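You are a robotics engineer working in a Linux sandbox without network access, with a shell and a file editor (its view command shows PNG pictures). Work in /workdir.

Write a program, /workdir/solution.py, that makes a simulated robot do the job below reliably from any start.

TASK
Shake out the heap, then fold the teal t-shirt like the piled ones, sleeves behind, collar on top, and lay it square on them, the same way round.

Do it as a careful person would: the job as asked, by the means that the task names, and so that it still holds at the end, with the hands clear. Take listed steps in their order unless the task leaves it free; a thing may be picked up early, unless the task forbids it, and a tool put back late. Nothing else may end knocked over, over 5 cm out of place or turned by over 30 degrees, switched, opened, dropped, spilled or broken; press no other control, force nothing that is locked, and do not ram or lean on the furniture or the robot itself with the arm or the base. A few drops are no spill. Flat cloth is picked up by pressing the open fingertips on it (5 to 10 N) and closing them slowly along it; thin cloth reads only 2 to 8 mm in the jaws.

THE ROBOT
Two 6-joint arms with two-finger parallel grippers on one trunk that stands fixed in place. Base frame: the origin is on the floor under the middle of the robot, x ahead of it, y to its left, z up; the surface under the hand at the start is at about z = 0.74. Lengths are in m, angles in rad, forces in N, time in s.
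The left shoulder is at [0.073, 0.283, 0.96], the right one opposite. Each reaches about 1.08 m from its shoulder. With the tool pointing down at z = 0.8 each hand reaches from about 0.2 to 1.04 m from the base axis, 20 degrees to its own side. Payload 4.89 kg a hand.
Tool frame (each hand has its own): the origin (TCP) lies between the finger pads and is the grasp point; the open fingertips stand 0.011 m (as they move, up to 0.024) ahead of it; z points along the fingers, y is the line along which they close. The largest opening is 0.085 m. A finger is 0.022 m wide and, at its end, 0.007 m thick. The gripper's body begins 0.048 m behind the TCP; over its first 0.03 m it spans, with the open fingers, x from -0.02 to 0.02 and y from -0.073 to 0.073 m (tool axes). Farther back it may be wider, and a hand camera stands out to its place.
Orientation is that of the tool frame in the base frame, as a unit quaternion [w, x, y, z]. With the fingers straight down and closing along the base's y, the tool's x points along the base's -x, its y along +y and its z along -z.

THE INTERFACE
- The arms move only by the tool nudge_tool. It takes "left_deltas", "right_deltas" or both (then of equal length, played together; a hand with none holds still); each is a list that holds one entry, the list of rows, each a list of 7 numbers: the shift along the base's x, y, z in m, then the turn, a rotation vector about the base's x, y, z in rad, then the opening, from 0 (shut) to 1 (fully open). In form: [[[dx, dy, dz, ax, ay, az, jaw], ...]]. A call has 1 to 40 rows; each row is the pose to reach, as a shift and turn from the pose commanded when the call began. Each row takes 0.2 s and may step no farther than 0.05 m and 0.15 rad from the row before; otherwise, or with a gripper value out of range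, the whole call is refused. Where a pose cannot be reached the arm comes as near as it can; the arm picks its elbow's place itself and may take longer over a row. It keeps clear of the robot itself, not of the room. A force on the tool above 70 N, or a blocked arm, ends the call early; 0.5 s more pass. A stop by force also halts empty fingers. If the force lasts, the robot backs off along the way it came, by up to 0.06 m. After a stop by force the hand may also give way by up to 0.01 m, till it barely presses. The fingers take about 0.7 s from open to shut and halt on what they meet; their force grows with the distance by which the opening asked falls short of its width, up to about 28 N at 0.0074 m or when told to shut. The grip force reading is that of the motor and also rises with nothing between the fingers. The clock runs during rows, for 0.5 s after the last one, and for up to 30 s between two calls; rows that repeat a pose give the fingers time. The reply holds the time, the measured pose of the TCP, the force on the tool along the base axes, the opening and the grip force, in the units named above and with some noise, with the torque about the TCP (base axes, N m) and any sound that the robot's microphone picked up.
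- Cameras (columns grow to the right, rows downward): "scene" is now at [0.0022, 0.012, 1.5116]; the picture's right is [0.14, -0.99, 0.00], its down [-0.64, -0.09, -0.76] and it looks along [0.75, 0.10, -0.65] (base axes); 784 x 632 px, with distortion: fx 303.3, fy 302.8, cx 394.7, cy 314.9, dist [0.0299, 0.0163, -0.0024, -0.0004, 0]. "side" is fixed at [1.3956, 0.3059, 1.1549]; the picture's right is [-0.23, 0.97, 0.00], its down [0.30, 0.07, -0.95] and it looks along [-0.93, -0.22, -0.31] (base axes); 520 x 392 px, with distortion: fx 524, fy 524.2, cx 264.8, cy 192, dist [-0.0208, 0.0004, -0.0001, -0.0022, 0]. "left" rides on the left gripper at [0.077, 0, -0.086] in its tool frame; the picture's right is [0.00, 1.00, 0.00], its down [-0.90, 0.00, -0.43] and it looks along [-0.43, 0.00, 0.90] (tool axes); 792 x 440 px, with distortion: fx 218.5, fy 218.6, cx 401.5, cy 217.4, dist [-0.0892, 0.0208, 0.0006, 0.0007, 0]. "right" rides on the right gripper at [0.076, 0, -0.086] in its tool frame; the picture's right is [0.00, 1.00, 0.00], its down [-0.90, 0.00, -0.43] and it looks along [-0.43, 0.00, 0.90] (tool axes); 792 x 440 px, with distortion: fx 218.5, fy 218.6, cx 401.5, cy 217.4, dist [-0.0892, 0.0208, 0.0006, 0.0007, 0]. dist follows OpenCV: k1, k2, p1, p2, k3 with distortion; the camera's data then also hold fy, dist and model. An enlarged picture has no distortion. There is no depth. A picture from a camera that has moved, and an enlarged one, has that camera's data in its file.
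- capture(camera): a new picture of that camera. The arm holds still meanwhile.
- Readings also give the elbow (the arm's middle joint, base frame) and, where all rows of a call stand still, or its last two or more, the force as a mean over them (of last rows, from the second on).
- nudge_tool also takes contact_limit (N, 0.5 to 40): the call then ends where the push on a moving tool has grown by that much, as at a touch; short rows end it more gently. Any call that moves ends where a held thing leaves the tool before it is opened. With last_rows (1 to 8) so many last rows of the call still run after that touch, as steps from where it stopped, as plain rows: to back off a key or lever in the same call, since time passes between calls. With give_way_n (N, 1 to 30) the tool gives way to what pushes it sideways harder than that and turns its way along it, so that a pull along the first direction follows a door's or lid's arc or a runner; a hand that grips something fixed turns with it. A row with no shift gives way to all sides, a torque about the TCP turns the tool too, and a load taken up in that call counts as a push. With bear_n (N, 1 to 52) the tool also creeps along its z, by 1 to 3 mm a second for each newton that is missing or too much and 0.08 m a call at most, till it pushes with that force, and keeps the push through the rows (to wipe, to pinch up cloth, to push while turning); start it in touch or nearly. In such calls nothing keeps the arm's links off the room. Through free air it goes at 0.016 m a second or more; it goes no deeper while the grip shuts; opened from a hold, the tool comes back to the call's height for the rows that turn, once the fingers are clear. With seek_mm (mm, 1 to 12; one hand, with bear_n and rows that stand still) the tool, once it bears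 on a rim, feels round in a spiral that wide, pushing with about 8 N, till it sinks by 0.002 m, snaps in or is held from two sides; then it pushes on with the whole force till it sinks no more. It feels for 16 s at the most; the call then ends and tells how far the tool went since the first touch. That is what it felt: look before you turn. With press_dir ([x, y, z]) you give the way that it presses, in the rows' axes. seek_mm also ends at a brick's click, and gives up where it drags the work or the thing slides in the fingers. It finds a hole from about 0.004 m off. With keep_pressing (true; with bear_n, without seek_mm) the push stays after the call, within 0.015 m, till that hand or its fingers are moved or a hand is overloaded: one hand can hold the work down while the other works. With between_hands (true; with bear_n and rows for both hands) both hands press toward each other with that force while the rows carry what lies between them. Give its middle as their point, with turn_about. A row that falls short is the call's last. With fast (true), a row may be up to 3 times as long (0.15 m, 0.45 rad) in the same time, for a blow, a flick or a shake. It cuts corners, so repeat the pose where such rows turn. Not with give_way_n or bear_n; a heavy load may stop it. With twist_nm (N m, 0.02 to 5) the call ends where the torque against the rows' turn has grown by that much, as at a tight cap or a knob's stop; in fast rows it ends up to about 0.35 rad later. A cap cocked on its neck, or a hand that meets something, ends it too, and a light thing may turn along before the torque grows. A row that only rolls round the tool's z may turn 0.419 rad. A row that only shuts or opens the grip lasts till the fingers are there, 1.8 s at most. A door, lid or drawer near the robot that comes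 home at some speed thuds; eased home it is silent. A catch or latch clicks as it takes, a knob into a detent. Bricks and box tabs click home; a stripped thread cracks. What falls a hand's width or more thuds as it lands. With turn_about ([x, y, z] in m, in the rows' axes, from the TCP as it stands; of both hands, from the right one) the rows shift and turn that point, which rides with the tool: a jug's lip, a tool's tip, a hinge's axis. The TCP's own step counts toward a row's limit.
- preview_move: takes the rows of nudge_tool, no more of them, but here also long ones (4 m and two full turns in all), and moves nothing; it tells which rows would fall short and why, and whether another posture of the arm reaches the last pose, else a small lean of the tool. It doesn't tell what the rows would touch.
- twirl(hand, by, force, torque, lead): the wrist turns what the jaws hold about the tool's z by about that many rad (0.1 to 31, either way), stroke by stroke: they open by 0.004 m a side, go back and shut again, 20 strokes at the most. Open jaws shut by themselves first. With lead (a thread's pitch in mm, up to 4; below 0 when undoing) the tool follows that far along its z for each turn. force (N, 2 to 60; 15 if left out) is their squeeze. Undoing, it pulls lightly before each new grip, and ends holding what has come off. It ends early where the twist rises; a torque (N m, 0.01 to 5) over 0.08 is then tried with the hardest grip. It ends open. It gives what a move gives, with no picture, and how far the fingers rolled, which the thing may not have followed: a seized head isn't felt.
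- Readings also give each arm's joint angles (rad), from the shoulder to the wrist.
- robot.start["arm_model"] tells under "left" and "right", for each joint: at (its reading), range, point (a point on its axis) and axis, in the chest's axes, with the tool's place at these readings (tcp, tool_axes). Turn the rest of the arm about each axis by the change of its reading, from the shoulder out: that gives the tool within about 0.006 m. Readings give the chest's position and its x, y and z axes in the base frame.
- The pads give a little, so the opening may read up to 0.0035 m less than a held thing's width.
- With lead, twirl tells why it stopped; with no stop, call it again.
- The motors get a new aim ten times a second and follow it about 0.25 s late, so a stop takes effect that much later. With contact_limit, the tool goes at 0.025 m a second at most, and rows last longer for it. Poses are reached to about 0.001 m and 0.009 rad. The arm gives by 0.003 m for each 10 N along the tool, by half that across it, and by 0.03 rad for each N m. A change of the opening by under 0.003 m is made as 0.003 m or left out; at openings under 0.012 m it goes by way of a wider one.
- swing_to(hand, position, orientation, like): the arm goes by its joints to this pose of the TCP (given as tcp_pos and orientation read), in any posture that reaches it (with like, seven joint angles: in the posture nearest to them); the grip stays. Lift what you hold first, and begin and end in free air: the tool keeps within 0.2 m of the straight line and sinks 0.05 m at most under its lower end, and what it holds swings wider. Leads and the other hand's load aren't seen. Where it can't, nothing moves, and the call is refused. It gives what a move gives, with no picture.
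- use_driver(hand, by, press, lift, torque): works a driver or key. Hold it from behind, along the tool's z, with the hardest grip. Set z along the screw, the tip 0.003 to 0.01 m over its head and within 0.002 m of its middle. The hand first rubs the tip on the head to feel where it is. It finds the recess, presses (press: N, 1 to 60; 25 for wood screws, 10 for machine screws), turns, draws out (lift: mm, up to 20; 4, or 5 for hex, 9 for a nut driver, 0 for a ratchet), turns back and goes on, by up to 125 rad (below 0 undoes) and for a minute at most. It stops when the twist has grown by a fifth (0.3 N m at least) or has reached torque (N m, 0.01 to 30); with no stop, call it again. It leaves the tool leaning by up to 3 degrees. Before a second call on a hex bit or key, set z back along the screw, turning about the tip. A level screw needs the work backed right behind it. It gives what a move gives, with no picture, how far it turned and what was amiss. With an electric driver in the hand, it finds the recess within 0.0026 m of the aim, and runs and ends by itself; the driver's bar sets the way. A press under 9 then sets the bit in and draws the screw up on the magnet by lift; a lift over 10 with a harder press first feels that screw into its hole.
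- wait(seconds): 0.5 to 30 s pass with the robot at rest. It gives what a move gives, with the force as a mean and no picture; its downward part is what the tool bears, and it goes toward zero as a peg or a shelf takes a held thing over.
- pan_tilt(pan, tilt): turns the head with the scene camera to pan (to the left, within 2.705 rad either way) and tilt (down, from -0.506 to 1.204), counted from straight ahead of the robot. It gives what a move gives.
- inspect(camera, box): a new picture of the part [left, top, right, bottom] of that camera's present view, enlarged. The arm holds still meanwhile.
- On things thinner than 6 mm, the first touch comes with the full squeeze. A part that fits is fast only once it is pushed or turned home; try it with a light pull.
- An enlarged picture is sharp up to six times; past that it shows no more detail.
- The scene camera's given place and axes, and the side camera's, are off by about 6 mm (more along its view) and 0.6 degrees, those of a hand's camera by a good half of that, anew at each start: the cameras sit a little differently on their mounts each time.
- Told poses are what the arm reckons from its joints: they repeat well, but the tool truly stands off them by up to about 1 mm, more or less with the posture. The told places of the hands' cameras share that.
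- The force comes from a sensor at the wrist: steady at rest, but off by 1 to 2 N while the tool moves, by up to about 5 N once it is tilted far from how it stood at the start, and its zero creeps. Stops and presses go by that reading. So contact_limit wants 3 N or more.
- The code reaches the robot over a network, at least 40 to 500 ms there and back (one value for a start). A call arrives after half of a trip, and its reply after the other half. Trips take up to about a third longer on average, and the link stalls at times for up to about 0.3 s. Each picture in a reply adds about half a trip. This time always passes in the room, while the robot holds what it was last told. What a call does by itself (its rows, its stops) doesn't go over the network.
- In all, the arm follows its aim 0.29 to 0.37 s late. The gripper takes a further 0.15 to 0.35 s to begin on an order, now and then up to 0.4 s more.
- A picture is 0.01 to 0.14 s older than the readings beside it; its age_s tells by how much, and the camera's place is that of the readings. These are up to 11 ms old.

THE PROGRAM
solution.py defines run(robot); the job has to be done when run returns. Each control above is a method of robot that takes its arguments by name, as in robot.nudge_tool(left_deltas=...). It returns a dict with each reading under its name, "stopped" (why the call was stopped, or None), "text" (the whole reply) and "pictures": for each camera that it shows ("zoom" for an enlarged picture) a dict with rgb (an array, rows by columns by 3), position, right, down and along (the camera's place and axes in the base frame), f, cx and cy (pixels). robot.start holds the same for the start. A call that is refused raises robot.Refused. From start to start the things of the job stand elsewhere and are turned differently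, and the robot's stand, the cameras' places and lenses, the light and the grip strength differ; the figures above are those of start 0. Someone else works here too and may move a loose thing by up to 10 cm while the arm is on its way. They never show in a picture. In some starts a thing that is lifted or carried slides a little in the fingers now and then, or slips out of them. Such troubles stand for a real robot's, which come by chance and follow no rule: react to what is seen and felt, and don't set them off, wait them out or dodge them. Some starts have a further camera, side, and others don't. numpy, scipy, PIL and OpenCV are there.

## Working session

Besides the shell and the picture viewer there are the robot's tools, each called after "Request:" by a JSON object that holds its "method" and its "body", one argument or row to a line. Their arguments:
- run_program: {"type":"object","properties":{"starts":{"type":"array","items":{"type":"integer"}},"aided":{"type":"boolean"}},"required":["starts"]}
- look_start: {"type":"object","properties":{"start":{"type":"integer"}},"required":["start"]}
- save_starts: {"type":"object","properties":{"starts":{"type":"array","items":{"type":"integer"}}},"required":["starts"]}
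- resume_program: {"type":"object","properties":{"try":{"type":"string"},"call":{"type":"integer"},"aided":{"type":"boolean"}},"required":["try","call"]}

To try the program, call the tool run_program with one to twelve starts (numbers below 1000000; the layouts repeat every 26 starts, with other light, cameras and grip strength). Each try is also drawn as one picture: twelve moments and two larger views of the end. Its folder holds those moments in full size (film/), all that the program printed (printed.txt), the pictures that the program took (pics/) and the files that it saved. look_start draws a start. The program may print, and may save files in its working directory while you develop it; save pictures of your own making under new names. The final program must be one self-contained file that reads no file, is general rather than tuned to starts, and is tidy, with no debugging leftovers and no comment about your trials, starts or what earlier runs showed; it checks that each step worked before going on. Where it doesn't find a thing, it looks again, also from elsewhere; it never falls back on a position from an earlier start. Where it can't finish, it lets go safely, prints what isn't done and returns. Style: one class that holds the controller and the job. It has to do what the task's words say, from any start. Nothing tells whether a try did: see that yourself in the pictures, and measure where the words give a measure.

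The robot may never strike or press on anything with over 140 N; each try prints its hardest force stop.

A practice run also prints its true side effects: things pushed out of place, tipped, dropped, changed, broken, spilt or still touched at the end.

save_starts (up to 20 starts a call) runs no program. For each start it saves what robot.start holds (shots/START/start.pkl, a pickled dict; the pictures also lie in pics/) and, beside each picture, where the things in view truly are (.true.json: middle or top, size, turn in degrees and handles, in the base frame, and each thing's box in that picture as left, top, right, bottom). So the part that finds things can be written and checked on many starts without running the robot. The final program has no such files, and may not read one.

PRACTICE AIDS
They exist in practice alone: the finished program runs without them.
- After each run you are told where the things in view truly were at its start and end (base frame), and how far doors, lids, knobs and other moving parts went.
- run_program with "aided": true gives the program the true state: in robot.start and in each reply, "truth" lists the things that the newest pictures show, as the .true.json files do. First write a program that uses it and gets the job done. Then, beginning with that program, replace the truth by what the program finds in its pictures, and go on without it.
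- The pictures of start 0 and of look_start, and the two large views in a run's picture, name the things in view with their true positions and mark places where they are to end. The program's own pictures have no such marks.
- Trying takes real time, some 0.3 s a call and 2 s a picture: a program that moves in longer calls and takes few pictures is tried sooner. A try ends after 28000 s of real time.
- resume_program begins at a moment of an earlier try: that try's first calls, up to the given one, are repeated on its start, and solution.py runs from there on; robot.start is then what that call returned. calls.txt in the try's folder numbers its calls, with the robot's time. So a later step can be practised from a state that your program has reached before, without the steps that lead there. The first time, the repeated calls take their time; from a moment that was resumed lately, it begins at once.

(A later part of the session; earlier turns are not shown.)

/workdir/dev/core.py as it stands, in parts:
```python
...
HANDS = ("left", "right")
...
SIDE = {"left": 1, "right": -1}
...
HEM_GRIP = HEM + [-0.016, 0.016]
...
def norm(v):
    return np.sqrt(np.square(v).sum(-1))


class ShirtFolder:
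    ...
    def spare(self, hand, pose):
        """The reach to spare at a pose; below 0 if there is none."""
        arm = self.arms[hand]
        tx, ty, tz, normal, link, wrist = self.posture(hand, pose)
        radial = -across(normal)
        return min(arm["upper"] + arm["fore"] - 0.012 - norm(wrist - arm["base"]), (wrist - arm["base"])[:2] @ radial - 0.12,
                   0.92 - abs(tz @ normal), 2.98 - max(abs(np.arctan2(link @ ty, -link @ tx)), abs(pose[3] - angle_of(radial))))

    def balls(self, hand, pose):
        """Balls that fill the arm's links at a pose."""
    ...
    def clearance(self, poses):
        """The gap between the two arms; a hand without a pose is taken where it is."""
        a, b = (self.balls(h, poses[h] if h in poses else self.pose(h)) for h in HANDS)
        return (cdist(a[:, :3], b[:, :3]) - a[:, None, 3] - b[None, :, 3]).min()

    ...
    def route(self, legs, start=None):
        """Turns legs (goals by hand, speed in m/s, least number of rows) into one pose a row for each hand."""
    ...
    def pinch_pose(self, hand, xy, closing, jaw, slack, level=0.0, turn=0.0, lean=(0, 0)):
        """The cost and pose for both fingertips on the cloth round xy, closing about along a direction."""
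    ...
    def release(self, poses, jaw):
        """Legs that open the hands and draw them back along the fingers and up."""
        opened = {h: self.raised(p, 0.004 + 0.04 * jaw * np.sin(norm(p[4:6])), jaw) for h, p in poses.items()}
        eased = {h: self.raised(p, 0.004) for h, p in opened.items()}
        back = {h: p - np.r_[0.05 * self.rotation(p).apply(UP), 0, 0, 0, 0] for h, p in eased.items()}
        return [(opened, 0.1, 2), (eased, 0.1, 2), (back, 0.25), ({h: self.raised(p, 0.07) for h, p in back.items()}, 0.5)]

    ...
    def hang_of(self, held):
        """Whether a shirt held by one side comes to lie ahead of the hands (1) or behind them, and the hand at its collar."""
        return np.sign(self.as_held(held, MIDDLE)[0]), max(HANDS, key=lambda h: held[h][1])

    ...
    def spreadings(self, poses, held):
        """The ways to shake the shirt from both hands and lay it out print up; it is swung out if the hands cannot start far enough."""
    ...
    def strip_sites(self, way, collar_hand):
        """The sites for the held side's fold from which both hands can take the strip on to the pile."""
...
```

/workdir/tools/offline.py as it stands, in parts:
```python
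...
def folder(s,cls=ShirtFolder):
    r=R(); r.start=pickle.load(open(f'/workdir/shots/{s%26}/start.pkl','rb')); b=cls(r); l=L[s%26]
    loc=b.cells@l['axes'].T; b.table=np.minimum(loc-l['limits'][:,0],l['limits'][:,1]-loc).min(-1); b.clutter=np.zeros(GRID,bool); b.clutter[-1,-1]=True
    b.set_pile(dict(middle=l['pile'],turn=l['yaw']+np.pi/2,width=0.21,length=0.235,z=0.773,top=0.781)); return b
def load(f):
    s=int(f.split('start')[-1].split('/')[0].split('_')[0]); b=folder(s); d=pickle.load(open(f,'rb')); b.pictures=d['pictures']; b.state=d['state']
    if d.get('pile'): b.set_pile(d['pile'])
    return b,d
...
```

View /workdir/view/a.png

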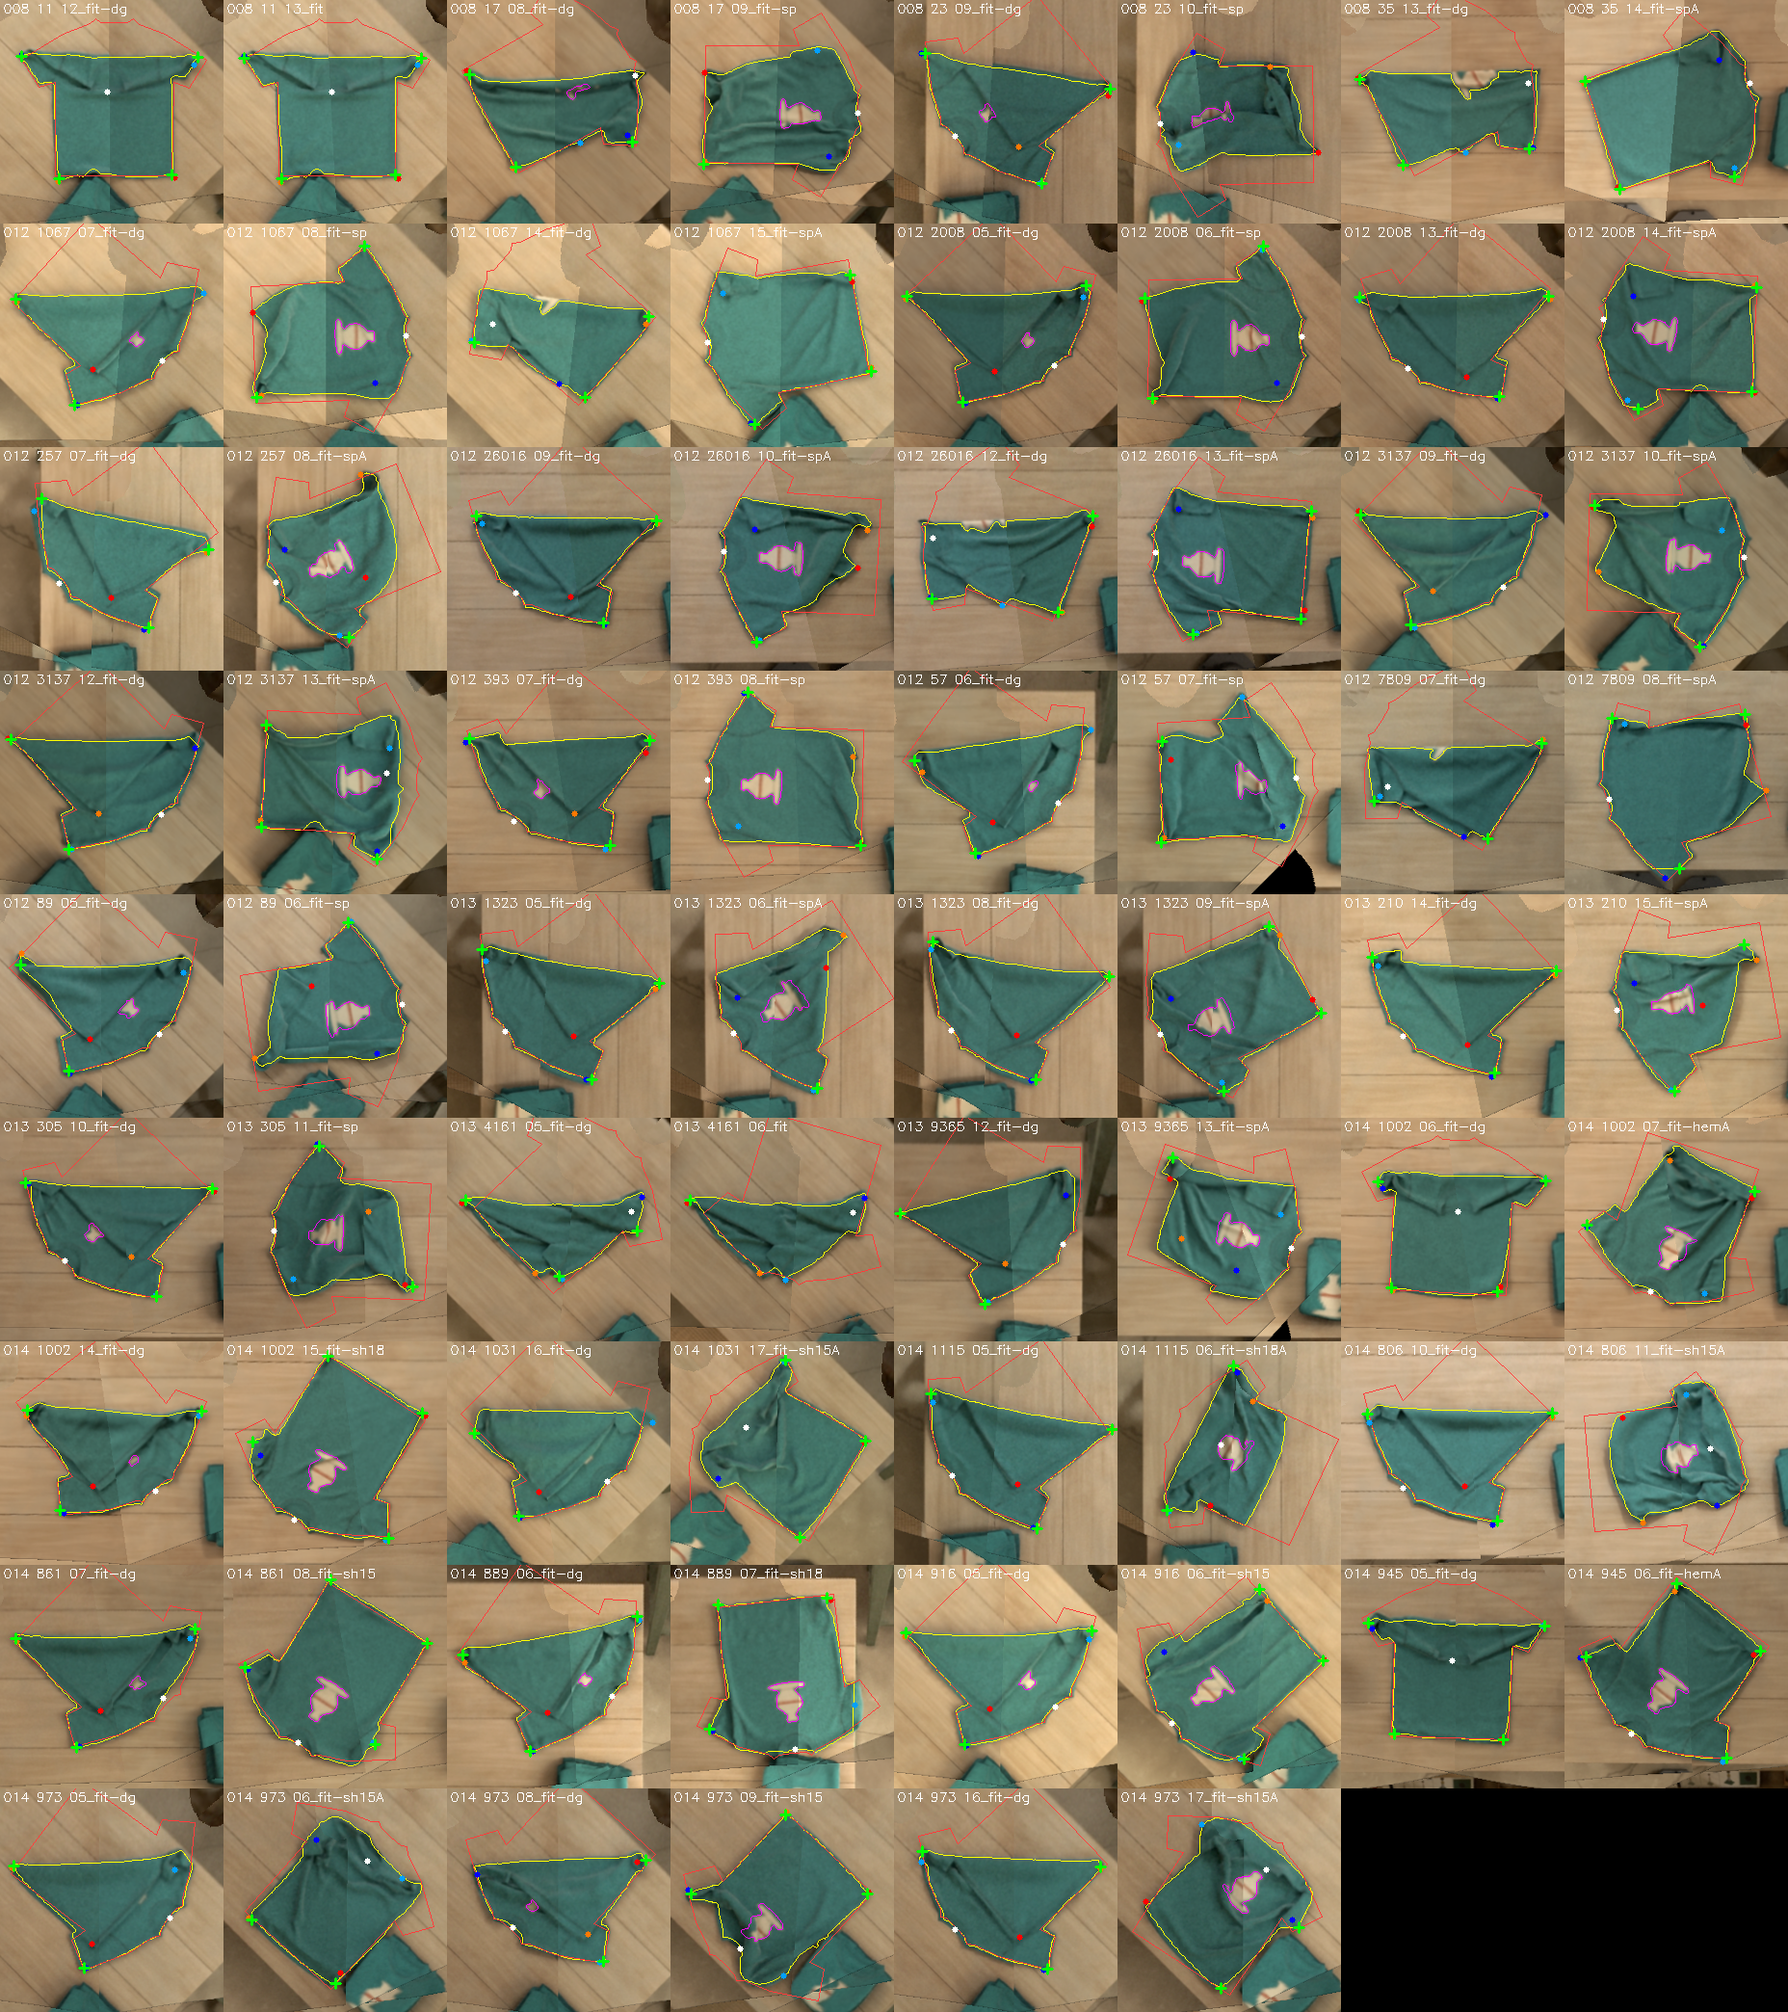

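```bash
cd /workdir/runs; grep -A6 "^STACK" 014_start945/log.txt | cut -c1-250; grep -A3 "^fit-sh15A" 014_start973/log.txt | grep -v truth | cut -c1-300;  grep -A3 "^fit-undoA" 014_start806/log.txt | grep -v truth | cut -c1-300; echo; grep -h -A4 "^STACK" 014_*/log.txt | grep "nudge" | awk '{print $3,$4,$5,$6,$7,$8,$9,$10}' | paste - - - | head -20; cd ../tools;  (python3 synth.py 0 2 3 4 7 8 10 12 13 14 15 16 | grep -v "^The" > /tmp/s1.txt & OUT=b python3 synth.py 1 5 6 9 11 17 18 19 20 21 22 23 24 25 | grep -v "^The" > /tmp/s2.txt; wait; cat /tmp/s1.txt /tmp/s2.txt)
```

```text
STACK span 0.122 gap 0.02
CARRY -stack from 90 to -13 end [ 0.58 -0.47] swing True {'left': array([-0.057, -0.2  ]), 'right': array([ 0.057, -0.2  ])}
  [106] nudge n=11  cpu 0.3 real 53 t=258.6 l [0.63, -0.041, 0.77] w0.0516 F[0, 1, 2] | r [0.75, -0.045, 0.769] w0.0508 F[0, 0, 0]
  [107] nudge n=10 {'bear_n': 7.0} cpu 0.0 real 219 t=263.2 l [0.631, -0.041, 0.771] w0.0048 F[1, 1, 7] | r [0.75, -0.045, 0.77] w0.0052 F[1, 0, 7]
  [108] nudge n=37  cpu 0.0 real 318 t=271.8 l [0.598, -0.404, 0.815] w0.0036 F[1, -2, 4] | r [0.57, -0.532, 0.816] w0.0048 F[5, 1, 10]
  [109] nudge n=6  cpu 0.0 real 89 t=274.0 l [0.599, -0.382, 0.944] w0.0344 F[0, -1, 0] | r [0.564, -0.548, 0.942] w0.034 F[0, 0, -1]
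  [110] nudge n=4  cpu 0.0 real 12 t=275.7 l [0.67, -0.281, 1.039] w0.0852 F[0, 0, 1] | r [0.61, -0.598, 1.04] w0.0848 F[0, 0, 0]
fit-sh15A {'origin': [0.995, 0.05], 'axes': [[-0.671, -0.742], [0.742, -0.671]], 'explained': 0.467, 'outside': 0.0, 'open': 0.777, 'body': 0.866, 'front': 0.0, 'print_aside': nan, 'clean': {'h1': 0.695, 'h-1': 0.883}}
  [45] nudge n=6  cpu 0.5 real 38 t=79.0 l [0.606, 0.475, 1.142] w0.0853 F[0, 1, 0] | r [0.587, 0.217, 0.767] w0.0304 F[0, 0, 3]
  [46] nudge n=8 {'bear_n': 7.0} cpu 0.0 real 57 t=81.3 l [0.606, 0.475, 1.142] w0.0853 F[0, 0, 0] | r [0.588, 0.216, 0.767] w0.0036 F[1, 0, 6]
--
fit-sh15A {'origin': [0.999, 0.113], 'axes': [[-0.55, -0.835], [0.835, -0.55]], 'explained': 0.55, 'outside': 0.0, 'open': 0.813, 'body': 0.871, 'front': 1.0, 'print_aside': 0.034, 'clean': {'s1': 0.387, 'h1': 0.746}}
GRIPS {'s1': (0.6, 0.15), 'h1': (0.25, 0.16), 's-1': (0.96, -0.15)}
SPREAD -sp
fit-undoA {'origin': [0.765, 0.453], 'axes': [[0.999, 0.051], [-0.051, 0.999]], 'explained': 0.575, 'outside': 0.067, 'open': 0.72, 'body': 0.753, 'front': 1.0, 'print_aside': 0.003, 'clean': {'s-1': 0.944}}
GRIPS {'s-1': (0.0, -0.15)}
  [62] nudge n=6  cpu 0.5 real 9 t=136.7 l [0.529, 0.322, 0.766] w0.029 F[0, 1, 0] | r [0.599, -0.311, 1.14] w0.0851 F[0, 0, -1]
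--
fit-undoA {'origin': [0.779, 0.464], 'axes': [[0.999, 0.039], [-0.039, 0.999]], 'explained': 0.6, 'outside': 0.0, 'open': 0.723, 'body': 0.755, 'front': 1.0, 'print_aside': -0.006, 'clean': {'s-1': 1.0, 'h-1': 0.938}}
GRIPS {'s-1': (0.0, -0.15), 'h-1': (0.06, -0.16)}
SPREAD -sp

n=11 cpu 0.3 real 45 t=156.1 l [0.612,	n=10 {'bear_n': 7.0} cpu 0.0 real 121 t=158.9	n=36 cpu 0.0 real 349 t=166.9 l [0.476,
n=12 cpu 0.2 real 19 t=299.7 l [0.614,	n=10 {'bear_n': 7.0} cpu 0.0 real 57 t=302.4	n=36 cpu 0.0 real 138 t=310.3 l [0.473,
n=10 cpu 0.3 real 11 t=105.2 l [0.772,	n=10 {'bear_n': 7.0} cpu 0.0 real 63 t=108.1	n=40 cpu 0.0 real 295 t=117.0 l [0.575,
n=12 cpu 0.2 real 10 t=103.9 l [0.61,	n=10 {'bear_n': 7.0} cpu 0.0 real 76 t=106.6	n=37 cpu 0.0 real 295 t=114.7 l [0.447,
n=8 cpu 0.2 real 17 t=194.2 l [0.733,	n=10 {'bear_n': 7.0} cpu 0.0 real 113 t=197.1	n=36 cpu 0.0 real 395 t=205.0 l [0.447,
n=11 cpu 0.3 real 24 t=213.4 l [0.6,	n=10 {'bear_n': 7.0} cpu 0.0 real 479 t=222.9	the controller broke the call off; the robot
n=8 cpu 0.2 real 11 t=114.9 l [0.748,	n=10 {'bear_n': 7.0} cpu 0.0 real 113 t=118.6	n=38 cpu 0.0 real 244 t=127.2 l [0.445,
n=6 cpu 0.2 real 9 t=100.1 l [0.825,	n=10 {'bear_n': 7.0} cpu 0.0 real 91 t=103.6	n=31 cpu 0.0 real 246 t=110.5 l [0.472,
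n=9 cpu 0.3 real 20 t=202.0 l [0.746,	n=10 {'bear_n': 7.0} cpu 0.0 real 155 t=205.5	n=40 cpu 0.0 real 416 t=214.3 l [0.499,
n=12 cpu 0.2 real 31 t=145.9 l [0.56,	n=10 {'bear_n': 7.0} cpu 0.0 real 88 t=149.4	n=35 cpu 0.0 real 196 t=157.3 l [0.395,
n=7 cpu 0.2 real 37 t=254.1 l [0.778,	n=10 {'bear_n': 7.0} cpu 0.0 real 292 t=263.7	n=36 cpu 0.0 real 252 t=271.8 l [0.394,
n=6 cpu 0.2 real 24 t=132.1 l [0.73,	n=10 {'bear_n': 7.0} cpu 0.0 real 128 t=136.8	n=34 cpu 0.0 real 208 t=144.5 l [0.31,
n=6 cpu 0.2 real 30 t=249.2 l [0.716,	n=10 {'bear_n': 7.0} cpu 0.0 real 288 t=258.3	n=34 cpu 0.0 real 236 t=266.0 l [0.31,
n=10 cpu 0.3 real 20 t=131.1 l [0.764,	n=10 {'bear_n': 7.0} cpu 0.0 real 222 t=140.2	n=40 cpu 0.0 real 205 t=149.0 l [0.514,
n=11 cpu 0.3 real 53 t=258.6 l [0.63,	n=10 {'bear_n': 7.0} cpu 0.0 real 219 t=263.2	n=37 cpu 0.0 real 318 t=271.8 l [0.598,
n=10 cpu 0.3 real 23 t=171.5 l [0.761,	n=10 {'bear_n': 7.0} cpu 0.0 real 373 t=180.3	n=40 cpu 0.0 real 356 t=189.0 l [0.528,
0 91 cpu4 diag sh(38,-60) FOLD(30,-10) lay0.121/0.018
2 92 cpu5 diag sh(38,-30) FOLD(60,-30) lay0.121/0.031
3 92 cpu4 diag sh(38,-30) FOLD(60,-30) lay0.122/0.036
4 92 cpu4 diag sh(38,-60) FOLD(30,-60) lay0.122/0.090
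7 92 cpu4 diag sh(38,-30) FOLD(60,-30) lay0.122/0.034
8 93 cpu3 diag sh(38,-30) FOLD(60,-30) lay0.121/0.029
10 93 cpu3 diag sh(48,-50) FOLD(40,-60) lay0.122/0.090
12 92 cpu4 diag sh(38,-30) FOLD(60,-30) lay0.122/0.033
13 91 cpu3 diag sh(38,-30) FOLD(60,-30) lay0.122/0.036
14 93 cpu3 diag sh(38,-30) FOLD(60,-30) lay0.121/0.031
15 93 cpu3 diag sh(38,-30) FOLD(60,-30) lay0.122/0.033
16 93 cpu3 diag sh(38,-50) FOLD(40,-60) lay0.122/0.090
(396, 1890, 3)
1 93 cpu3 diag sh(38,-40) FOLD(50,-10) <<pinch reach 0.001 clear 0.009 L762>> <<put_down reach 0.007 clear 0.009 L805>> lay0.134/0.009
5 121 cpu7 diag down: shA(38,-30) down: hem(-30,-60) spA(26,-20) FOLD(-24,20) lay0.122/0.036
6 93 cpu2 diag sh(38,-50) FOLD(40,-20) lay0.118/0.034
9 92 cpu7 diag sh(38,-20) FOLD(70,-20) lay0.122/0.018~
11 94 cpu3 diag sh(36,-60) FOLD(30,-20) <<pinch reach 0.002 clear 0.006 L762>> <<pinch reach 0.010 clear 0.005 L769>> lay0.117/0.029
Not done: the t-shirt does not lie folded on the pile (the time is up).
17 323 cpu15 diag RESTART diag down: shA(-38,30) RESTART diag RESTART diag down: shA(-38,30) RESTART diag RESTART diag down: shA(-38,30) RESTART diag RESTART diag down: shA(-38,30) RESTART diag RESTART diag
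18 92 cpu3 diag sh(38,-30) FOLD(60,-30) lay0.122/0.034
19 92 cpu4 diag sh(38,-30) FOLD(60,-30) lay0.121/0.030
20 93 cpu3 diag sh(38,-30) FOLD(60,-30) lay0.122/0.034
21 92 cpu3 diag sh(38,-30) FOLD(60,-30) lay0.121/0.031
22 92 cpu3 diag sh(38,-30) FOLD(60,-30) lay0.121/0.031
23 126 cpu7 diag down: shA(27,60)~ down: hem(60,60) spA(-26,20) FOLD(24,-20) lay0.121/0.025~
24 91 cpu3 diag sh(38,-30) FOLD(60,-30) lay0.122/0.035
25 93 cpu2 diag sh(38,-20) FOLD(70,-30) lay0.122/0.033
(594, 1890, 3)
```

```bash
cd /workdir/tools; cat t_why.py; cat offline.py; python3 synth.py 5 17 23 6 11 1 | grep -v "^The" | cut -c1-200; python3 -c "
import cv2; im=cv2.imread('../view/a.png'); cv2.imwrite('../view/a.png',np.vstack([im[:,:945],im[:,945:]]).repeat(2,0).repeat(2,1)) if (np:=__import__('numpy')) else 0"
```

```text
from offline import *
# best sites for each kind of hold in a layout
import collections
K={'sh':[(-.18,-.066),(.18,-.066)],'hem':[HEM_GRIP*[-1,1],HEM_GRIP],'spL':[(-.18,-.066),HEM_GRIP*[-1,1]],'spR':[(.18,-.066),HEM_GRIP]}
class W(ShirtFolder):
    def sites(s,*a,**k):
        r=super().sites(*a,**k)
        if k.get('widest'): s.last=r; s.cf=0; s.cp=[]
        return r
    def can_fold(s,*a):
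        r=super().can_fold(*a); s.cf+=r; return r
    def can_play(s,legs,poses,gap=0.012):
        r=super().can_play(legs,poses,gap)
        if sys._getframe(1).f_code.co_name=='spreadings' and not r: s.cp.append((int(1000*min(s.spare(h,p) for leg in legs for h,p in leg[0].items())),int(1000*s.gap_on(legs,poses)),int(1000*s.gap_on(s.release(legs[-1][0],0.4),legs[-1][0]))))
        return r
for n in map(int,sys.argv[1:]):
    b=folder(n,W); print('layout',n,'strip sites',{k:len(b.strip_sites(*k)) for k in [(1,'left'),(1,'right'),(-1,'left'),(-1,'right')]})
    for k,pts in K.items():
        for o in (pts,pts[::-1]):
            held=dict(zip(HANDS,map(np.array,o))); half=norm(held['left']-held['right'])/2
            c=np.array([0.72,-0.2 if n==23 else 0.0])
            poses={h:b.pinch_pose(h,c+[0,SIDE[h]*half],np.pi/2,0.35,1.0)[1] for h in HANDS}
            t=time.time(); r=next(b.spreadings(poses,held),None)
            print('  ',k,int(b.hang_of(held)[0]),'top',[(int(np.degrees(t)),int(m*1000)) for p,t,m in b.last[:6]],'canfold',b.cf,'->',r and (round(r[0],3),np.round(r[2],2)),f'{time.time()-t:.1f}s',b.cp[:6])
import sys,pickle,glob,time,os; sys.path.insert(0,'/workdir/dev')
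from core import *
np.set_printoptions(precision=3,suppress=True,linewidth=200,legacy='1.25')
L=pickle.load(open('/workdir/dev/layouts.pkl','rb'))
class R:
    class Refused(Exception): pass
def folder(s,cls=ShirtFolder):
    r=R(); r.start=pickle.load(open(f'/workdir/shots/{s%26}/start.pkl','rb')); b=cls(r); l=L[s%26]
    loc=b.cells@l['axes'].T; b.table=np.minimum(loc-l['limits'][:,0],l['limits'][:,1]-loc).min(-1); b.clutter=np.zeros(GRID,bool); b.clutter[-1,-1]=True
    b.set_pile(dict(middle=l['pile'],turn=l['yaw']+np.pi/2,width=0.21,length=0.235,z=0.773,top=0.781)); return b
def load(f):
    s=int(f.split('start')[-1].split('/')[0].split('_')[0]); b=folder(s); d=pickle.load(open(f,'rb')); b.pictures=d['pictures']; b.state=d['state']
    if d.get('pile'): b.set_pile(d['pile'])
    return b,d
def mosaic(b,z):
    im=np.zeros((*GRID,3),np.uint8); best=np.full(GRID,9.)
    for c,p in b.pictures.items():
        col,seen=b.from_above(p,z); d=norm(b.cells-p['position'][:2])+(c=='scene'); take=seen&(d<best); im[take]=col[take].clip(0,255); best[take]=d[take]
    return (255*(im/255.)**0.8).astype(np.uint8)
def draw(b,z,mask=None,motif=None,pts=(),lines=(),truth=None,centre=None,half=0.36,scale=1.0,label=''):
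    im=mosaic(b,z)
    if centre is None: centre=b.cells[mask].mean(0) if mask is not None else b.pile['middle'] if b.pile else np.array([0.65,0])
    n=int(2*half/CELL*scale); c=b.to_cell(centre)
    M=np.array([[-scale,0,n/2+scale*c[1]],[0,-scale,n/2+scale*c[0]]]); im=cv2.warpAffine(im,M,(n,n),flags=cv2.INTER_CUBIC)
    px=lambda p:np.round(b.to_cell(np.array(p))[...,::-1]@M[:,:2].T+M[:,2]).astype(np.int32)
    for m,col in((mask,(255,255,0)),(motif,(255,0,255))):
        if m is not None:
            for o in cv2.findContours(m.astype(np.uint8),cv2.RETR_LIST,cv2.CHAIN_APPROX_NONE)[0]: cv2.polylines(im,[px(o[:,0,::-1]*CELL+ORIGIN)],True,col,1)
    for l in lines: cv2.polylines(im,[px(l)],True,(255,60,60),1)
    for t in truth or []:
        if t['name']=='teal t-shirt':
            for p,col in zip(t['own_corners']+[t['neck']],[(255,0,0),(255,120,0),(0,0,255),(0,160,255),(255,255,255)]): cv2.circle(im,tuple(px(p)),3,col,-1)
    for p in pts: cv2.drawMarker(im,tuple(px(p)),(0,255,0),cv2.MARKER_CROSS,10,2)
    cv2.putText(im,label,(3,13),0,.45,(255,255,255),1); return im
def sheet(rows,name='a',width=1900):
    z=np.zeros_like(rows[0][0]); per=min(max(map(len,rows)),width//z.shape[1])
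    rows=[r[i:i+per] for r in rows for i in range(0,len(r),per)]
    out=np.vstack([np.hstack(r+[z]*(per-len(r))) for r in rows]); cv2.imwrite(f'/workdir/view/{name}.png',out[:,:,::-1]); print(out.shape)
5 121 cpu6 diag down: shA(38,-30) down: hem(-30,-60) spA(26,-20) FOLD(-24,20) lay0.122/0.036
Not done: the t-shirt does not lie folded on the pile (the time is up).
17 323 cpu12 diag RESTART diag down: shA(-38,30) RESTART diag RESTART diag down: shA(-38,30) RESTART diag RESTART diag down: shA(-38,30) RESTART diag RESTART diag down: shA(-38,30) RESTART diag RESTAR
23 126 cpu7 diag down: shA(27,60)~ down: hem(60,60) spA(-26,20) FOLD(24,-20) lay0.121/0.025~
6 93 cpu3 diag sh(38,-50) FOLD(40,-20) lay0.118/0.034
11 94 cpu2 diag sh(36,-60) FOLD(30,-20) <<pinch reach 0.002 clear 0.006 L762>> <<pinch reach 0.010 clear 0.005 L769>> lay0.117/0.029
1 93 cpu2 diag sh(38,-40) FOLD(50,-10) <<pinch reach 0.001 clear 0.009 L762>> <<put_down reach 0.007 clear 0.009 L805>> lay0.134/0.009
(198, 1890, 3)
```

View /workdir/view/a.png

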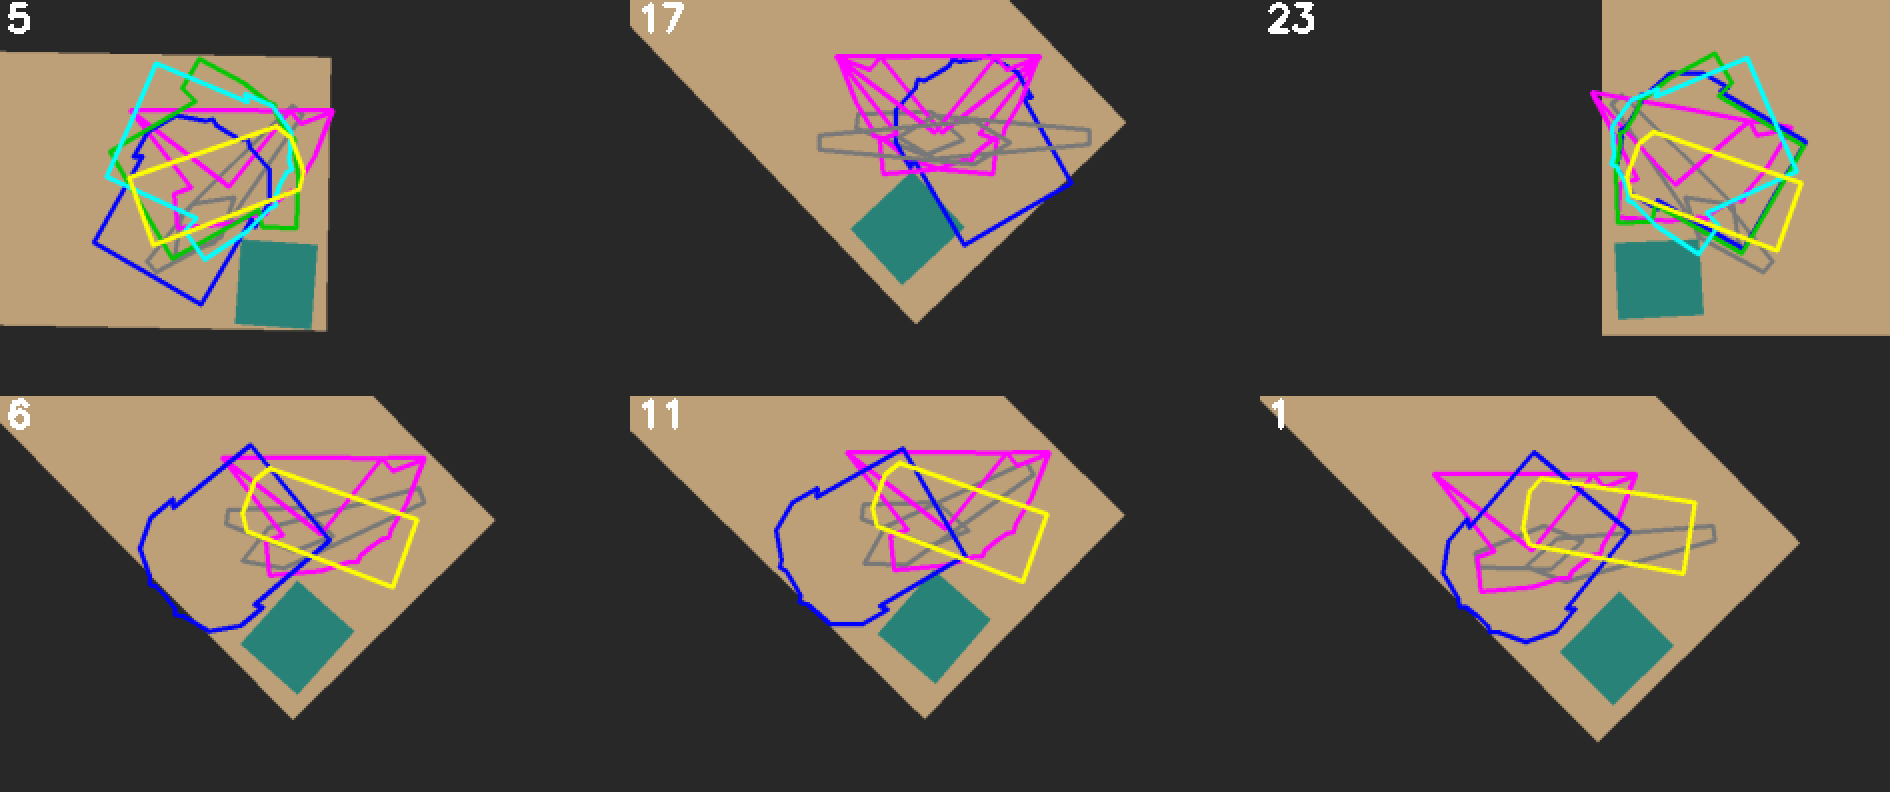

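```bash
cd /workdir/tools; python3 t_why.py 17 5 23 11 | cut -c1-240; python3 -c "
import pickle,numpy as np
L=pickle.load(open('../dev/layouts.pkl','rb'))
for n in range(26): print(n,np.round(L[n]['pile'],2),round(np.degrees(L[n]['yaw'])+90),np.round(L[n]['heap'],2),round(np.degrees(np.arctan2(L[n]['axes'][0,1],L[n]['axes'][0,0]))),np.round(L[n]['limits'],2).tolist())"
```

```text
layout 17 strip sites {(1, 'left'): 6, (1, 'right'): 0, (-1, 'left'): 6, (-1, 'right'): 0}
   sh -1 top [(29, -16), (40, -16), (40, -24), (40, -27), (29, -27), (50, -28)] canfold 1 -> (-0.012, array([ 0.77, -0.09])) 0.4s []
   sh 1 top [(-59, -9), (-50, -16), (-70, -10), (-50, -24), (-70, -16), (-59, -20)] canfold 6 -> None 0.8s [(0, 2, -36), (-2, 14, -24), (-1, -6, -32), (5, 0, -23), (3, 9, 7), (3, 7, 11)]
0 [ 0.67 -0.17] 5 [0.84 0.14] 0 [[0.46, 1.26], [-0.32, 1.15]]
1 [ 0.5  -0.09] -45 [0.8  0.01] 45 [[0.14, 1.75], [-0.98, -0.19]]
2 [ 0.47 -0.21] -7 [0.7  0.09] 0 [[0.3, 1.1], [-0.36, 1.16]]
3 [ 0.5  -0.22] 4 [0.72 0.07] 1 [[0.31, 1.12], [-0.37, 1.14]]
4 [ 0.62 -0.16] -1 [0.79 0.15] 0 [[0.41, 1.24], [-0.32, 1.16]]
5 [0.41 0.13] -4 [0.58 0.43] -1 [[0.28, 1.04], [-0.0, 1.16]]
6 [0.53 0.08] -42 [0.86 0.18] 45 [[0.28, 1.84], [-0.94, -0.15]]
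7 [ 0.55 -0.25] 5 [0.67 0.03] 1 [[0.36, 1.16], [-0.44, 1.09]]
8 [ 0.6  -0.32] -5 [ 0.77 -0.03] -2 [[0.4, 1.21], [-0.47, 0.99]]
9 [ 0.69 -0.49] -12 [ 0.88 -0.23] -2 [[0.5, 1.32], [-0.63, 0.94]]
10 [ 0.66 -0.16] -5 [0.68 0.14] 1 [[0.35, 1.13], [-0.33, 1.14]]
11 [0.56 0.06] -41 [0.86 0.18] -44 [[0.16, 0.95], [0.27, 1.83]]
12 [ 0.53 -0.27] 1 [0.68 0.03] 0 [[0.32, 1.13], [-0.42, 1.15]]
13 [ 0.51 -0.2 ] -6 [0.7  0.09] 1 [[0.31, 1.11], [-0.37, 1.14]]
14 [ 0.58 -0.27] 1 [0.77 0.04] 0 [[0.35, 1.15], [-0.41, 1.15]]
15 [ 0.51 -0.32] -1 [ 0.73 -0.02] 0 [[0.36, 1.16], [-0.47, 1.1]]
16 [ 0.57 -0.2 ] 7 [0.78 0.07] 0 [[0.41, 1.22], [-0.37, 1.15]]
17 [0.57 0.13] -47 [0.85 0.17] 44 [[0.29, 1.84], [-0.94, -0.13]]
18 [ 0.56 -0.26] 6 [0.73 0.03] 1 [[0.35, 1.16], [-0.44, 1.09]]
19 [ 0.57 -0.27] 1 [0.78 0.03] 0 [[0.39, 1.19], [-0.42, 1.13]]
20 [ 0.56 -0.36] 8 [ 0.74 -0.08] 0 [[0.35, 1.14], [-0.51, 1.0]]
21 [ 0.57 -0.27] 8 [0.74 0.04] 1 [[0.36, 1.16], [-0.42, 1.14]]
22 [ 0.56 -0.27] 5 [0.68 0.06] 1 [[0.32, 1.14], [-0.41, 1.15]]
23 [ 0.42 -0.21] -87 [ 0.72 -0.41] 0 [[0.27, 1.45], [-0.85, -0.05]]
24 [ 0.52 -0.21] -4 [0.62 0.08] 0 [[0.31, 1.1], [-0.36, 1.15]]
25 [ 0.55 -0.39] 2 [ 0.78 -0.12] 0 [[0.39, 1.2], [-0.57, 0.98]]Traceback (most recent call last):
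  File "/workdir/tools/t_why.py", line 23, in <module>
    t=time.time(); r=next(b.spreadings(poses,held),None)
                     ~~~~^^^^^^^^^^^^^^^^^^^^^^^^^^^^^^^
  File "/workdir/dev/core.py", line 1108, in spreadings
    self.take_both(poses)
    ~~~~~~~~~~~~~~^^^^^^^
  File "/workdir/dev/core.py", line 919, in take_both
    line = np.pi / 2 + wrap(angle_of(left - right) - np.pi / 2)
                                     ~~~~~^~~~~~~
TypeError: unsupported operand type(s) for -: 'NoneType' and 'float'
```

```bash
cd /workdir/tools; cat > t_why.py <<'EOF'
from offline import *
# best sites for each kind of hold in a layout
import collections
K={'sh':[(-.18,-.066),(.18,-.066)],'hem':[HEM_GRIP*[-1,1],HEM_GRIP],'spL':[(-.18,-.066),HEM_GRIP*[-1,1]],'spR':[(.18,-.066),HEM_GRIP]}
NAMES='base upper elbow fore w1 w2 body cam f1 t1 f2 t2'.split()
class W(ShirtFolder):
    def sites(s,*a,**k):
        r=super().sites(*a,**k)
        if k.get('widest'): s.last=r; s.cf=0; s.cp=[]
        return r
    def can_fold(s,*a):
        r=super().can_fold(*a); s.cf+=r; return r
    def can_play(s,legs,poses,gap=0.012):
        r=super().can_play(legs,poses,gap)
        if sys._getframe(1).f_code.co_name=='spreadings' and not r:
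            paths=s.route([(l[0],0.6) for l in [*legs,*s.release(legs[-1][0],0.4)]],poses); c=[s.clearance(dict(zip(paths,p))) for p in zip(*paths.values())]; k=int(np.argmin(c))
            a,b=(s.balls(h,paths[h][k]) for h in HANDS); D=cdist(a[:,:3],b[:,:3])-a[:,None,3]-b[None,:,3]; i,j=np.unravel_index(D.argmin(),D.shape)
            s.cp.append(f"[r{int(1000*min(s.spare(h,p) for leg in legs for h,p in leg[0].items()))} g{int(1000*c[k])} {k}/{len(c)} {NAMES[i//8]}-{NAMES[j//8]}"+(f" {paths['left'][k][:6].round(2)} {paths['right'][k][:6].round(2)}" if os.environ.get('V') else '')+"]")
        return r
for n in map(int,sys.argv[1:]):
    b=folder(n,W); print('layout',n,'strip sites',{k:len(b.strip_sites(*k)) for k in [(1,'left'),(1,'right'),(-1,'left'),(-1,'right')]})
    for k,pts in K.items():
        for o in (pts,pts[::-1]):
            held=dict(zip(HANDS,map(np.array,o))); half=norm(held['left']-held['right'])/2
            c=np.array([0.8,-0.45 if n==23 else 0.3 if n==5 else 0.1])
            poses={h:b.pinch_pose(h,c+[0,SIDE[h]*half],np.pi/2,0.35,1.0)[1] for h in HANDS}
            t=time.time(); r=next(b.spreadings(poses,held),None)
            print('  ',k,int(b.hang_of(held)[0]),'top',[(int(np.degrees(t)),int(m*1000)) for p,t,m in b.last[:5]],'canfold',b.cf,'->',r and (round(r[0],3),np.round(r[2],2),'~'*any(l[1]==0.74 for l in r[1])),f'{time.time()-t:.1f}s',*b.cp[:4])
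EOF
python3 t_why.py 17 5 23 11 6 1 | cut -c1-250; V=1 python3 t_why.py 17 | grep "sh 1"
```

```text
layout 17 strip sites {(1, 'left'): 6, (1, 'right'): 0, (-1, 'left'): 6, (-1, 'right'): 0}
   sh -1 top [(29, -16), (40, -16), (40, -24), (40, -27), (29, -27)] canfold 1 -> (-0.012, array([ 0.77, -0.09]), '') 0.5s
   sh 1 top [(-59, -9), (-50, -16), (-70, -10), (-50, -24), (-70, -16)] canfold 6 -> None 1.1s [r0 g-36 25/26 elbow-w2] [r-2 g-24 25/26 elbow-w2] [r-1 g-32 25/26 elbow-w2] [r5 g-23 27/28 elbow-w2]
   hem 1 top [(29, -20), (40, -20), (40, -22), (50, -28), (29, -32)] canfold 1 -> (-0.027, array([ 0.8 , -0.08]), '~') 0.5s
   hem -1 top [(-59, -23), (-50, -27), (-70, -17), (-70, -28), (0, -35)] canfold 1 -> (-0.022, array([0.81, 0.28]), '') 0.4s
   spL 1 top [(0, -2), (-10, -6), (0, -11), (0, -11), (0, -11)] canfold 1 -> (-0.016, array([0.92, 0.1 ]), '~') 0.5s
   spL -1 top [(80, -56), (-80, -51), (-80, -56), (-90, -49), (80, -68)] canfold 0 -> None 0.3s
   spR -1 top [(10, -7), (-10, -14), (0, -18), (-10, -18), (-10, -19)] canfold 1 -> (-0.011, array([0.83, 0.14]), '') 0.4s
   spR 1 top [(-80, -54), (-80, -54), (80, -54), (80, -53), (-80, -63)] canfold 0 -> None 0.4s
layout 5 strip sites {(1, 'left'): 0, (1, 'right'): 6, (-1, 'left'): 0, (-1, 'right'): 6}
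   sh -1 top [(-59, 52), (-50, 39), (-50, 36), (-59, 39), (-40, 26)] canfold 4 -> (0.008, array([0.6, 0.4]), '') 0.7s [r5 g5 7/24 elbow-cam] [r7 g6 7/24 elbow-cam] [r5 g7 7/24 elbow-cam]
   sh 1 top [(-10, 38), (-10, 21), (-10, 17), (-10, 14), (-10, 4)] canfold 0 -> None 0.9s
   hem 1 top [(-59, 46), (-50, 39), (-50, 36), (-59, 40), (-50, 33)] canfold 1 -> (0.051, array([0.74, 0.32]), '') 0.3s
   hem -1 top [(-10, 21), (-10, 6), (-10, 6), (-10, -8), (0, 0)] canfold 0 -> None 0.7s
   spL 1 top [(80, -43), (-90, -29), (-80, -49), (-80, -40), (-90, -43)] canfold 0 -> None 0.6s
   spL -1 top [(-29, 48), (-20, 37), (-29, 43), (-40, 52), (-40, 49)] canfold 1 -> (0.026, array([0.75, 0.35]), '') 0.5s
   spR -1 top [(-90, -44), (-80, -58), (-80, -66), (-80, -63), (-90, -54)] canfold 0 -> None 0.4s
   spR 1 top [(-20, 61), (-29, 54), (-29, 53), (-20, 44), (-29, 49)] canfold 1 -> (0.066, array([0.63, 0.52]), '') 0.3s
layout 23 strip sites {(1, 'left'): 6, (1, 'right'): 0, (-1, 'left'): 4, (-1, 'right'): 0}
   sh -1 top [(59, 38), (59, 25), (50, 13), (50, 13), (50, 14)] canfold 1 -> (-0.004, array([ 0.78, -0.34]), '~') 1.3s
   sh 1 top [(10, 0), (10, 5), (10, 2), (10, -8), (0, -8)] canfold 0 -> None 0.6s
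   hem 1 top [(59, 25), (50, 16), (50, 15), (59, 22), (50, 11)] canfold 1 -> (0.029, array([ 0.76, -0.34]), '') 0.2s
   hem -1 top [(10, 3), (10, -11), (10, -15), (10, -26), (10, -26)] canfold 0 -> None 0.5s
   spL 1 top [(20, 23), (29, 21), (29, 22), (10, 16), (29, 16)] canfold 2 -> (0.021, array([ 0.75, -0.49]), '') 0.4s [r0 g7 18/23 w2-base]
   spL -1 top [(80, -56), (80, -58), (90, -53), (80, -71), (90, -56)] canfold 0 -> None 0.5s
   spR -1 top [(20, 16), (10, 3), (29, 18), (20, 8), (29, 18)] canfold 1 -> (0.02, array([ 0.77, -0.34]), '') 0.2s
   spR 1 top [(80, -48), (90, -43), (-80, -58), (80, -53), (90, -48)] canfold 0 -> None 0.3s
layout 11 strip sites {(1, 'left'): 6, (1, 'right'): 3, (-1, 'left'): 1, (-1, 'right'): 0}
   sh -1 top [(-40, -5), (-50, -7), (-40, -19), (-40, -19), (-50, -21)] canfold 1 -> (-0.002, array([0.77, 0.25]), '') 0.3s
   sh 1 top [(-50, 4), (-59, -2), (-50, -9), (-40, -12), (-50, -16)] canfold 1 -> (-0.003, array([0.82, 0.22]), '') 0.2s
   hem 1 top [(-50, -1), (-40, -11), (-40, -15), (-50, -15), (-40, -25)] canfold 1 -> (-0.016, array([0.81, 0.23]), '') 0.4s
   hem -1 top [(-50, -12), (-40, -14), (-59, -11), (-70, -10), (-59, -25)] canfold 1 -> (-0.016, array([0.8 , 0.24]), '') 0.4s
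   spL 1 top [(0, 4), (0, 0), (0, -2), (-10, -9), (0, -12)] canfold 1 -> (-0.008, array([0.92, 0.07]), '~') 0.4s
   spL -1 top [(0, -5), (0, -9), (-20, -3), (0, -14), (-29, -2)] canfold 1 -> (-0.002, array([0.8 , 0.32]), '') 0.2s
   spR -1 top [(0, -16), (-10, -15), (0, -18), (-10, -18), (-10, -17)] canfold 1 -> (-0.012, array([0.83, 0.06]), '') 0.4s
   spR 1 top [(0, 1), (0, 2), (-10, -2), (-10, -3), (-20, 2)] canfold 1 -> (-0.011, array([0.92, 0.03]), '~') 0.4s
layout 6 strip sites {(1, 'left'): 6, (1, 'right'): 4, (-1, 'left'): 6, (-1, 'right'): 1}
   sh -1 top [(-40, 1), (-50, -2), (-50, -7), (40, -11), (-40, -16)] canfold 1 -> (0.005, array([0.77, 0.25]), '') 0.2s
   sh 1 top [(-50, 6), (-59, 3), (-70, 0), (-40, -16), (-50, -12)] canfold 1 -> (0.008, array([0.81, 0.24]), '') 0.2s
   hem 1 top [(-50, -2), (-50, 0), (-40, -6), (-59, -7), (40, -19)] canfold 1 -> (-0.006, array([0.8 , 0.22]), '') 0.3s
   hem -1 top [(-59, -10), (-40, -15), (-50, -14), (-70, -7), (-50, -25)] canfold 1 -> (-0.011, array([0.8 , 0.23]), '') 0.4s
   spL 1 top [(0, 16), (0, 11), (0, 6), (-10, 4), (0, 1)] canfold 1 -> (0.004, array([0.92, 0.04]), '~') 0.5s
   spL -1 top [(0, 4), (0, 2), (0, 0), (-10, -6), (-10, -8)] canfold 1 -> (0.008, array([ 0.82, -0.02]), '') 0.3s
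   spR -1 top [(-10, -2), (0, -5), (-10, -4), (0, -9), (-10, -9)] canfold 1 -> (0.001, array([0.82, 0.09]), '') 0.3s
   spR 1 top [(0, 14), (0, 14), (-10, 11), (0, 8), (-10, 6)] canfold 1 -> (0.005, array([0.9 , 0.01]), '~') 0.5s
layout 1 strip sites {(1, 'left'): 6, (1, 'right'): 6, (-1, 'left'): 6, (-1, 'right'): 6}
   sh -1 top [(-40, 16), (-29, 14), (-50, 9), (-40, 5), (50, 9)] canfold 1 -> (0.02, array([0.73, 0.14]), '') 0.3s
   sh 1 top [(-40, 17), (-50, 18), (-59, 12), (-29, 5), (-50, 7)] canfold 1 -> (0.018, array([0.79, 0.13]), '') 0.2s
   hem 1 top [(-40, 17), (-50, 10), (50, 10), (-29, 4), (-40, 0)] canfold 1 -> (0.015, array([0.76, 0.13]), '') 0.2s
   hem -1 top [(-29, 1), (-40, -1), (-59, -1), (-50, -5), (-20, -5)] canfold 1 -> (0.005, array([0.77, 0.13]), '') 0.2s
   spL 1 top [(-10, 11), (0, 4), (0, 0), (10, -1), (10, -2)] canfold 1 -> (0.006, array([0.85, 0.16]), '') 0.2s
   spL -1 top [(-10, 21), (0, 8), (-20, 16), (10, 8), (10, 9)] canfold 1 -> (0.026, array([0.79, 0.14]), '') 0.2s
   spR -1 top [(-10, 20), (0, 16), (0, 14), (0, 11), (0, 9)] canfold 1 -> (0.025, array([0.8 , 0.15]), '') 0.3s
   spR 1 top [(0, 25), (0, 25), (-10, 24), (-20, 26), (10, 19)] canfold 1 -> (0.014, array([ 0.9 , -0.08]), '~') 0.8s
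   sh 1 top [(-59, -9), (-50, -16), (-70, -10), (-50, -24), (-70, -16)] canfold 6 -> None 0.7s [r0 g-36 25/26 elbow-w2 [ 0.95  0.51  0.9  -1.22  0.    0.  ] [ 0.6   0.38  0.91 -1.22  0.17  0.25]] [r-2 g-24 25/26 elbow-w2 [ 0.95  0.47  0.9  -1.22  0.    0.  ] [ 0.6   0.34  0.9  -1.22  0.09  0.12]] [r-1 g-32 25/26 elbow-w2 [ 0.99  0.47  0.9  -1.4   0.15  0.01] [ 0.63  0.38  0.9  -1.4   0.29  0.41]] [r5 g-23 27/28 elbow-w2 [ 0.99  0.42  0.9  -1.4   0.15  0.  ] [ 0.63  0.35  0.91 -1.4   0.18  0.24]]
```

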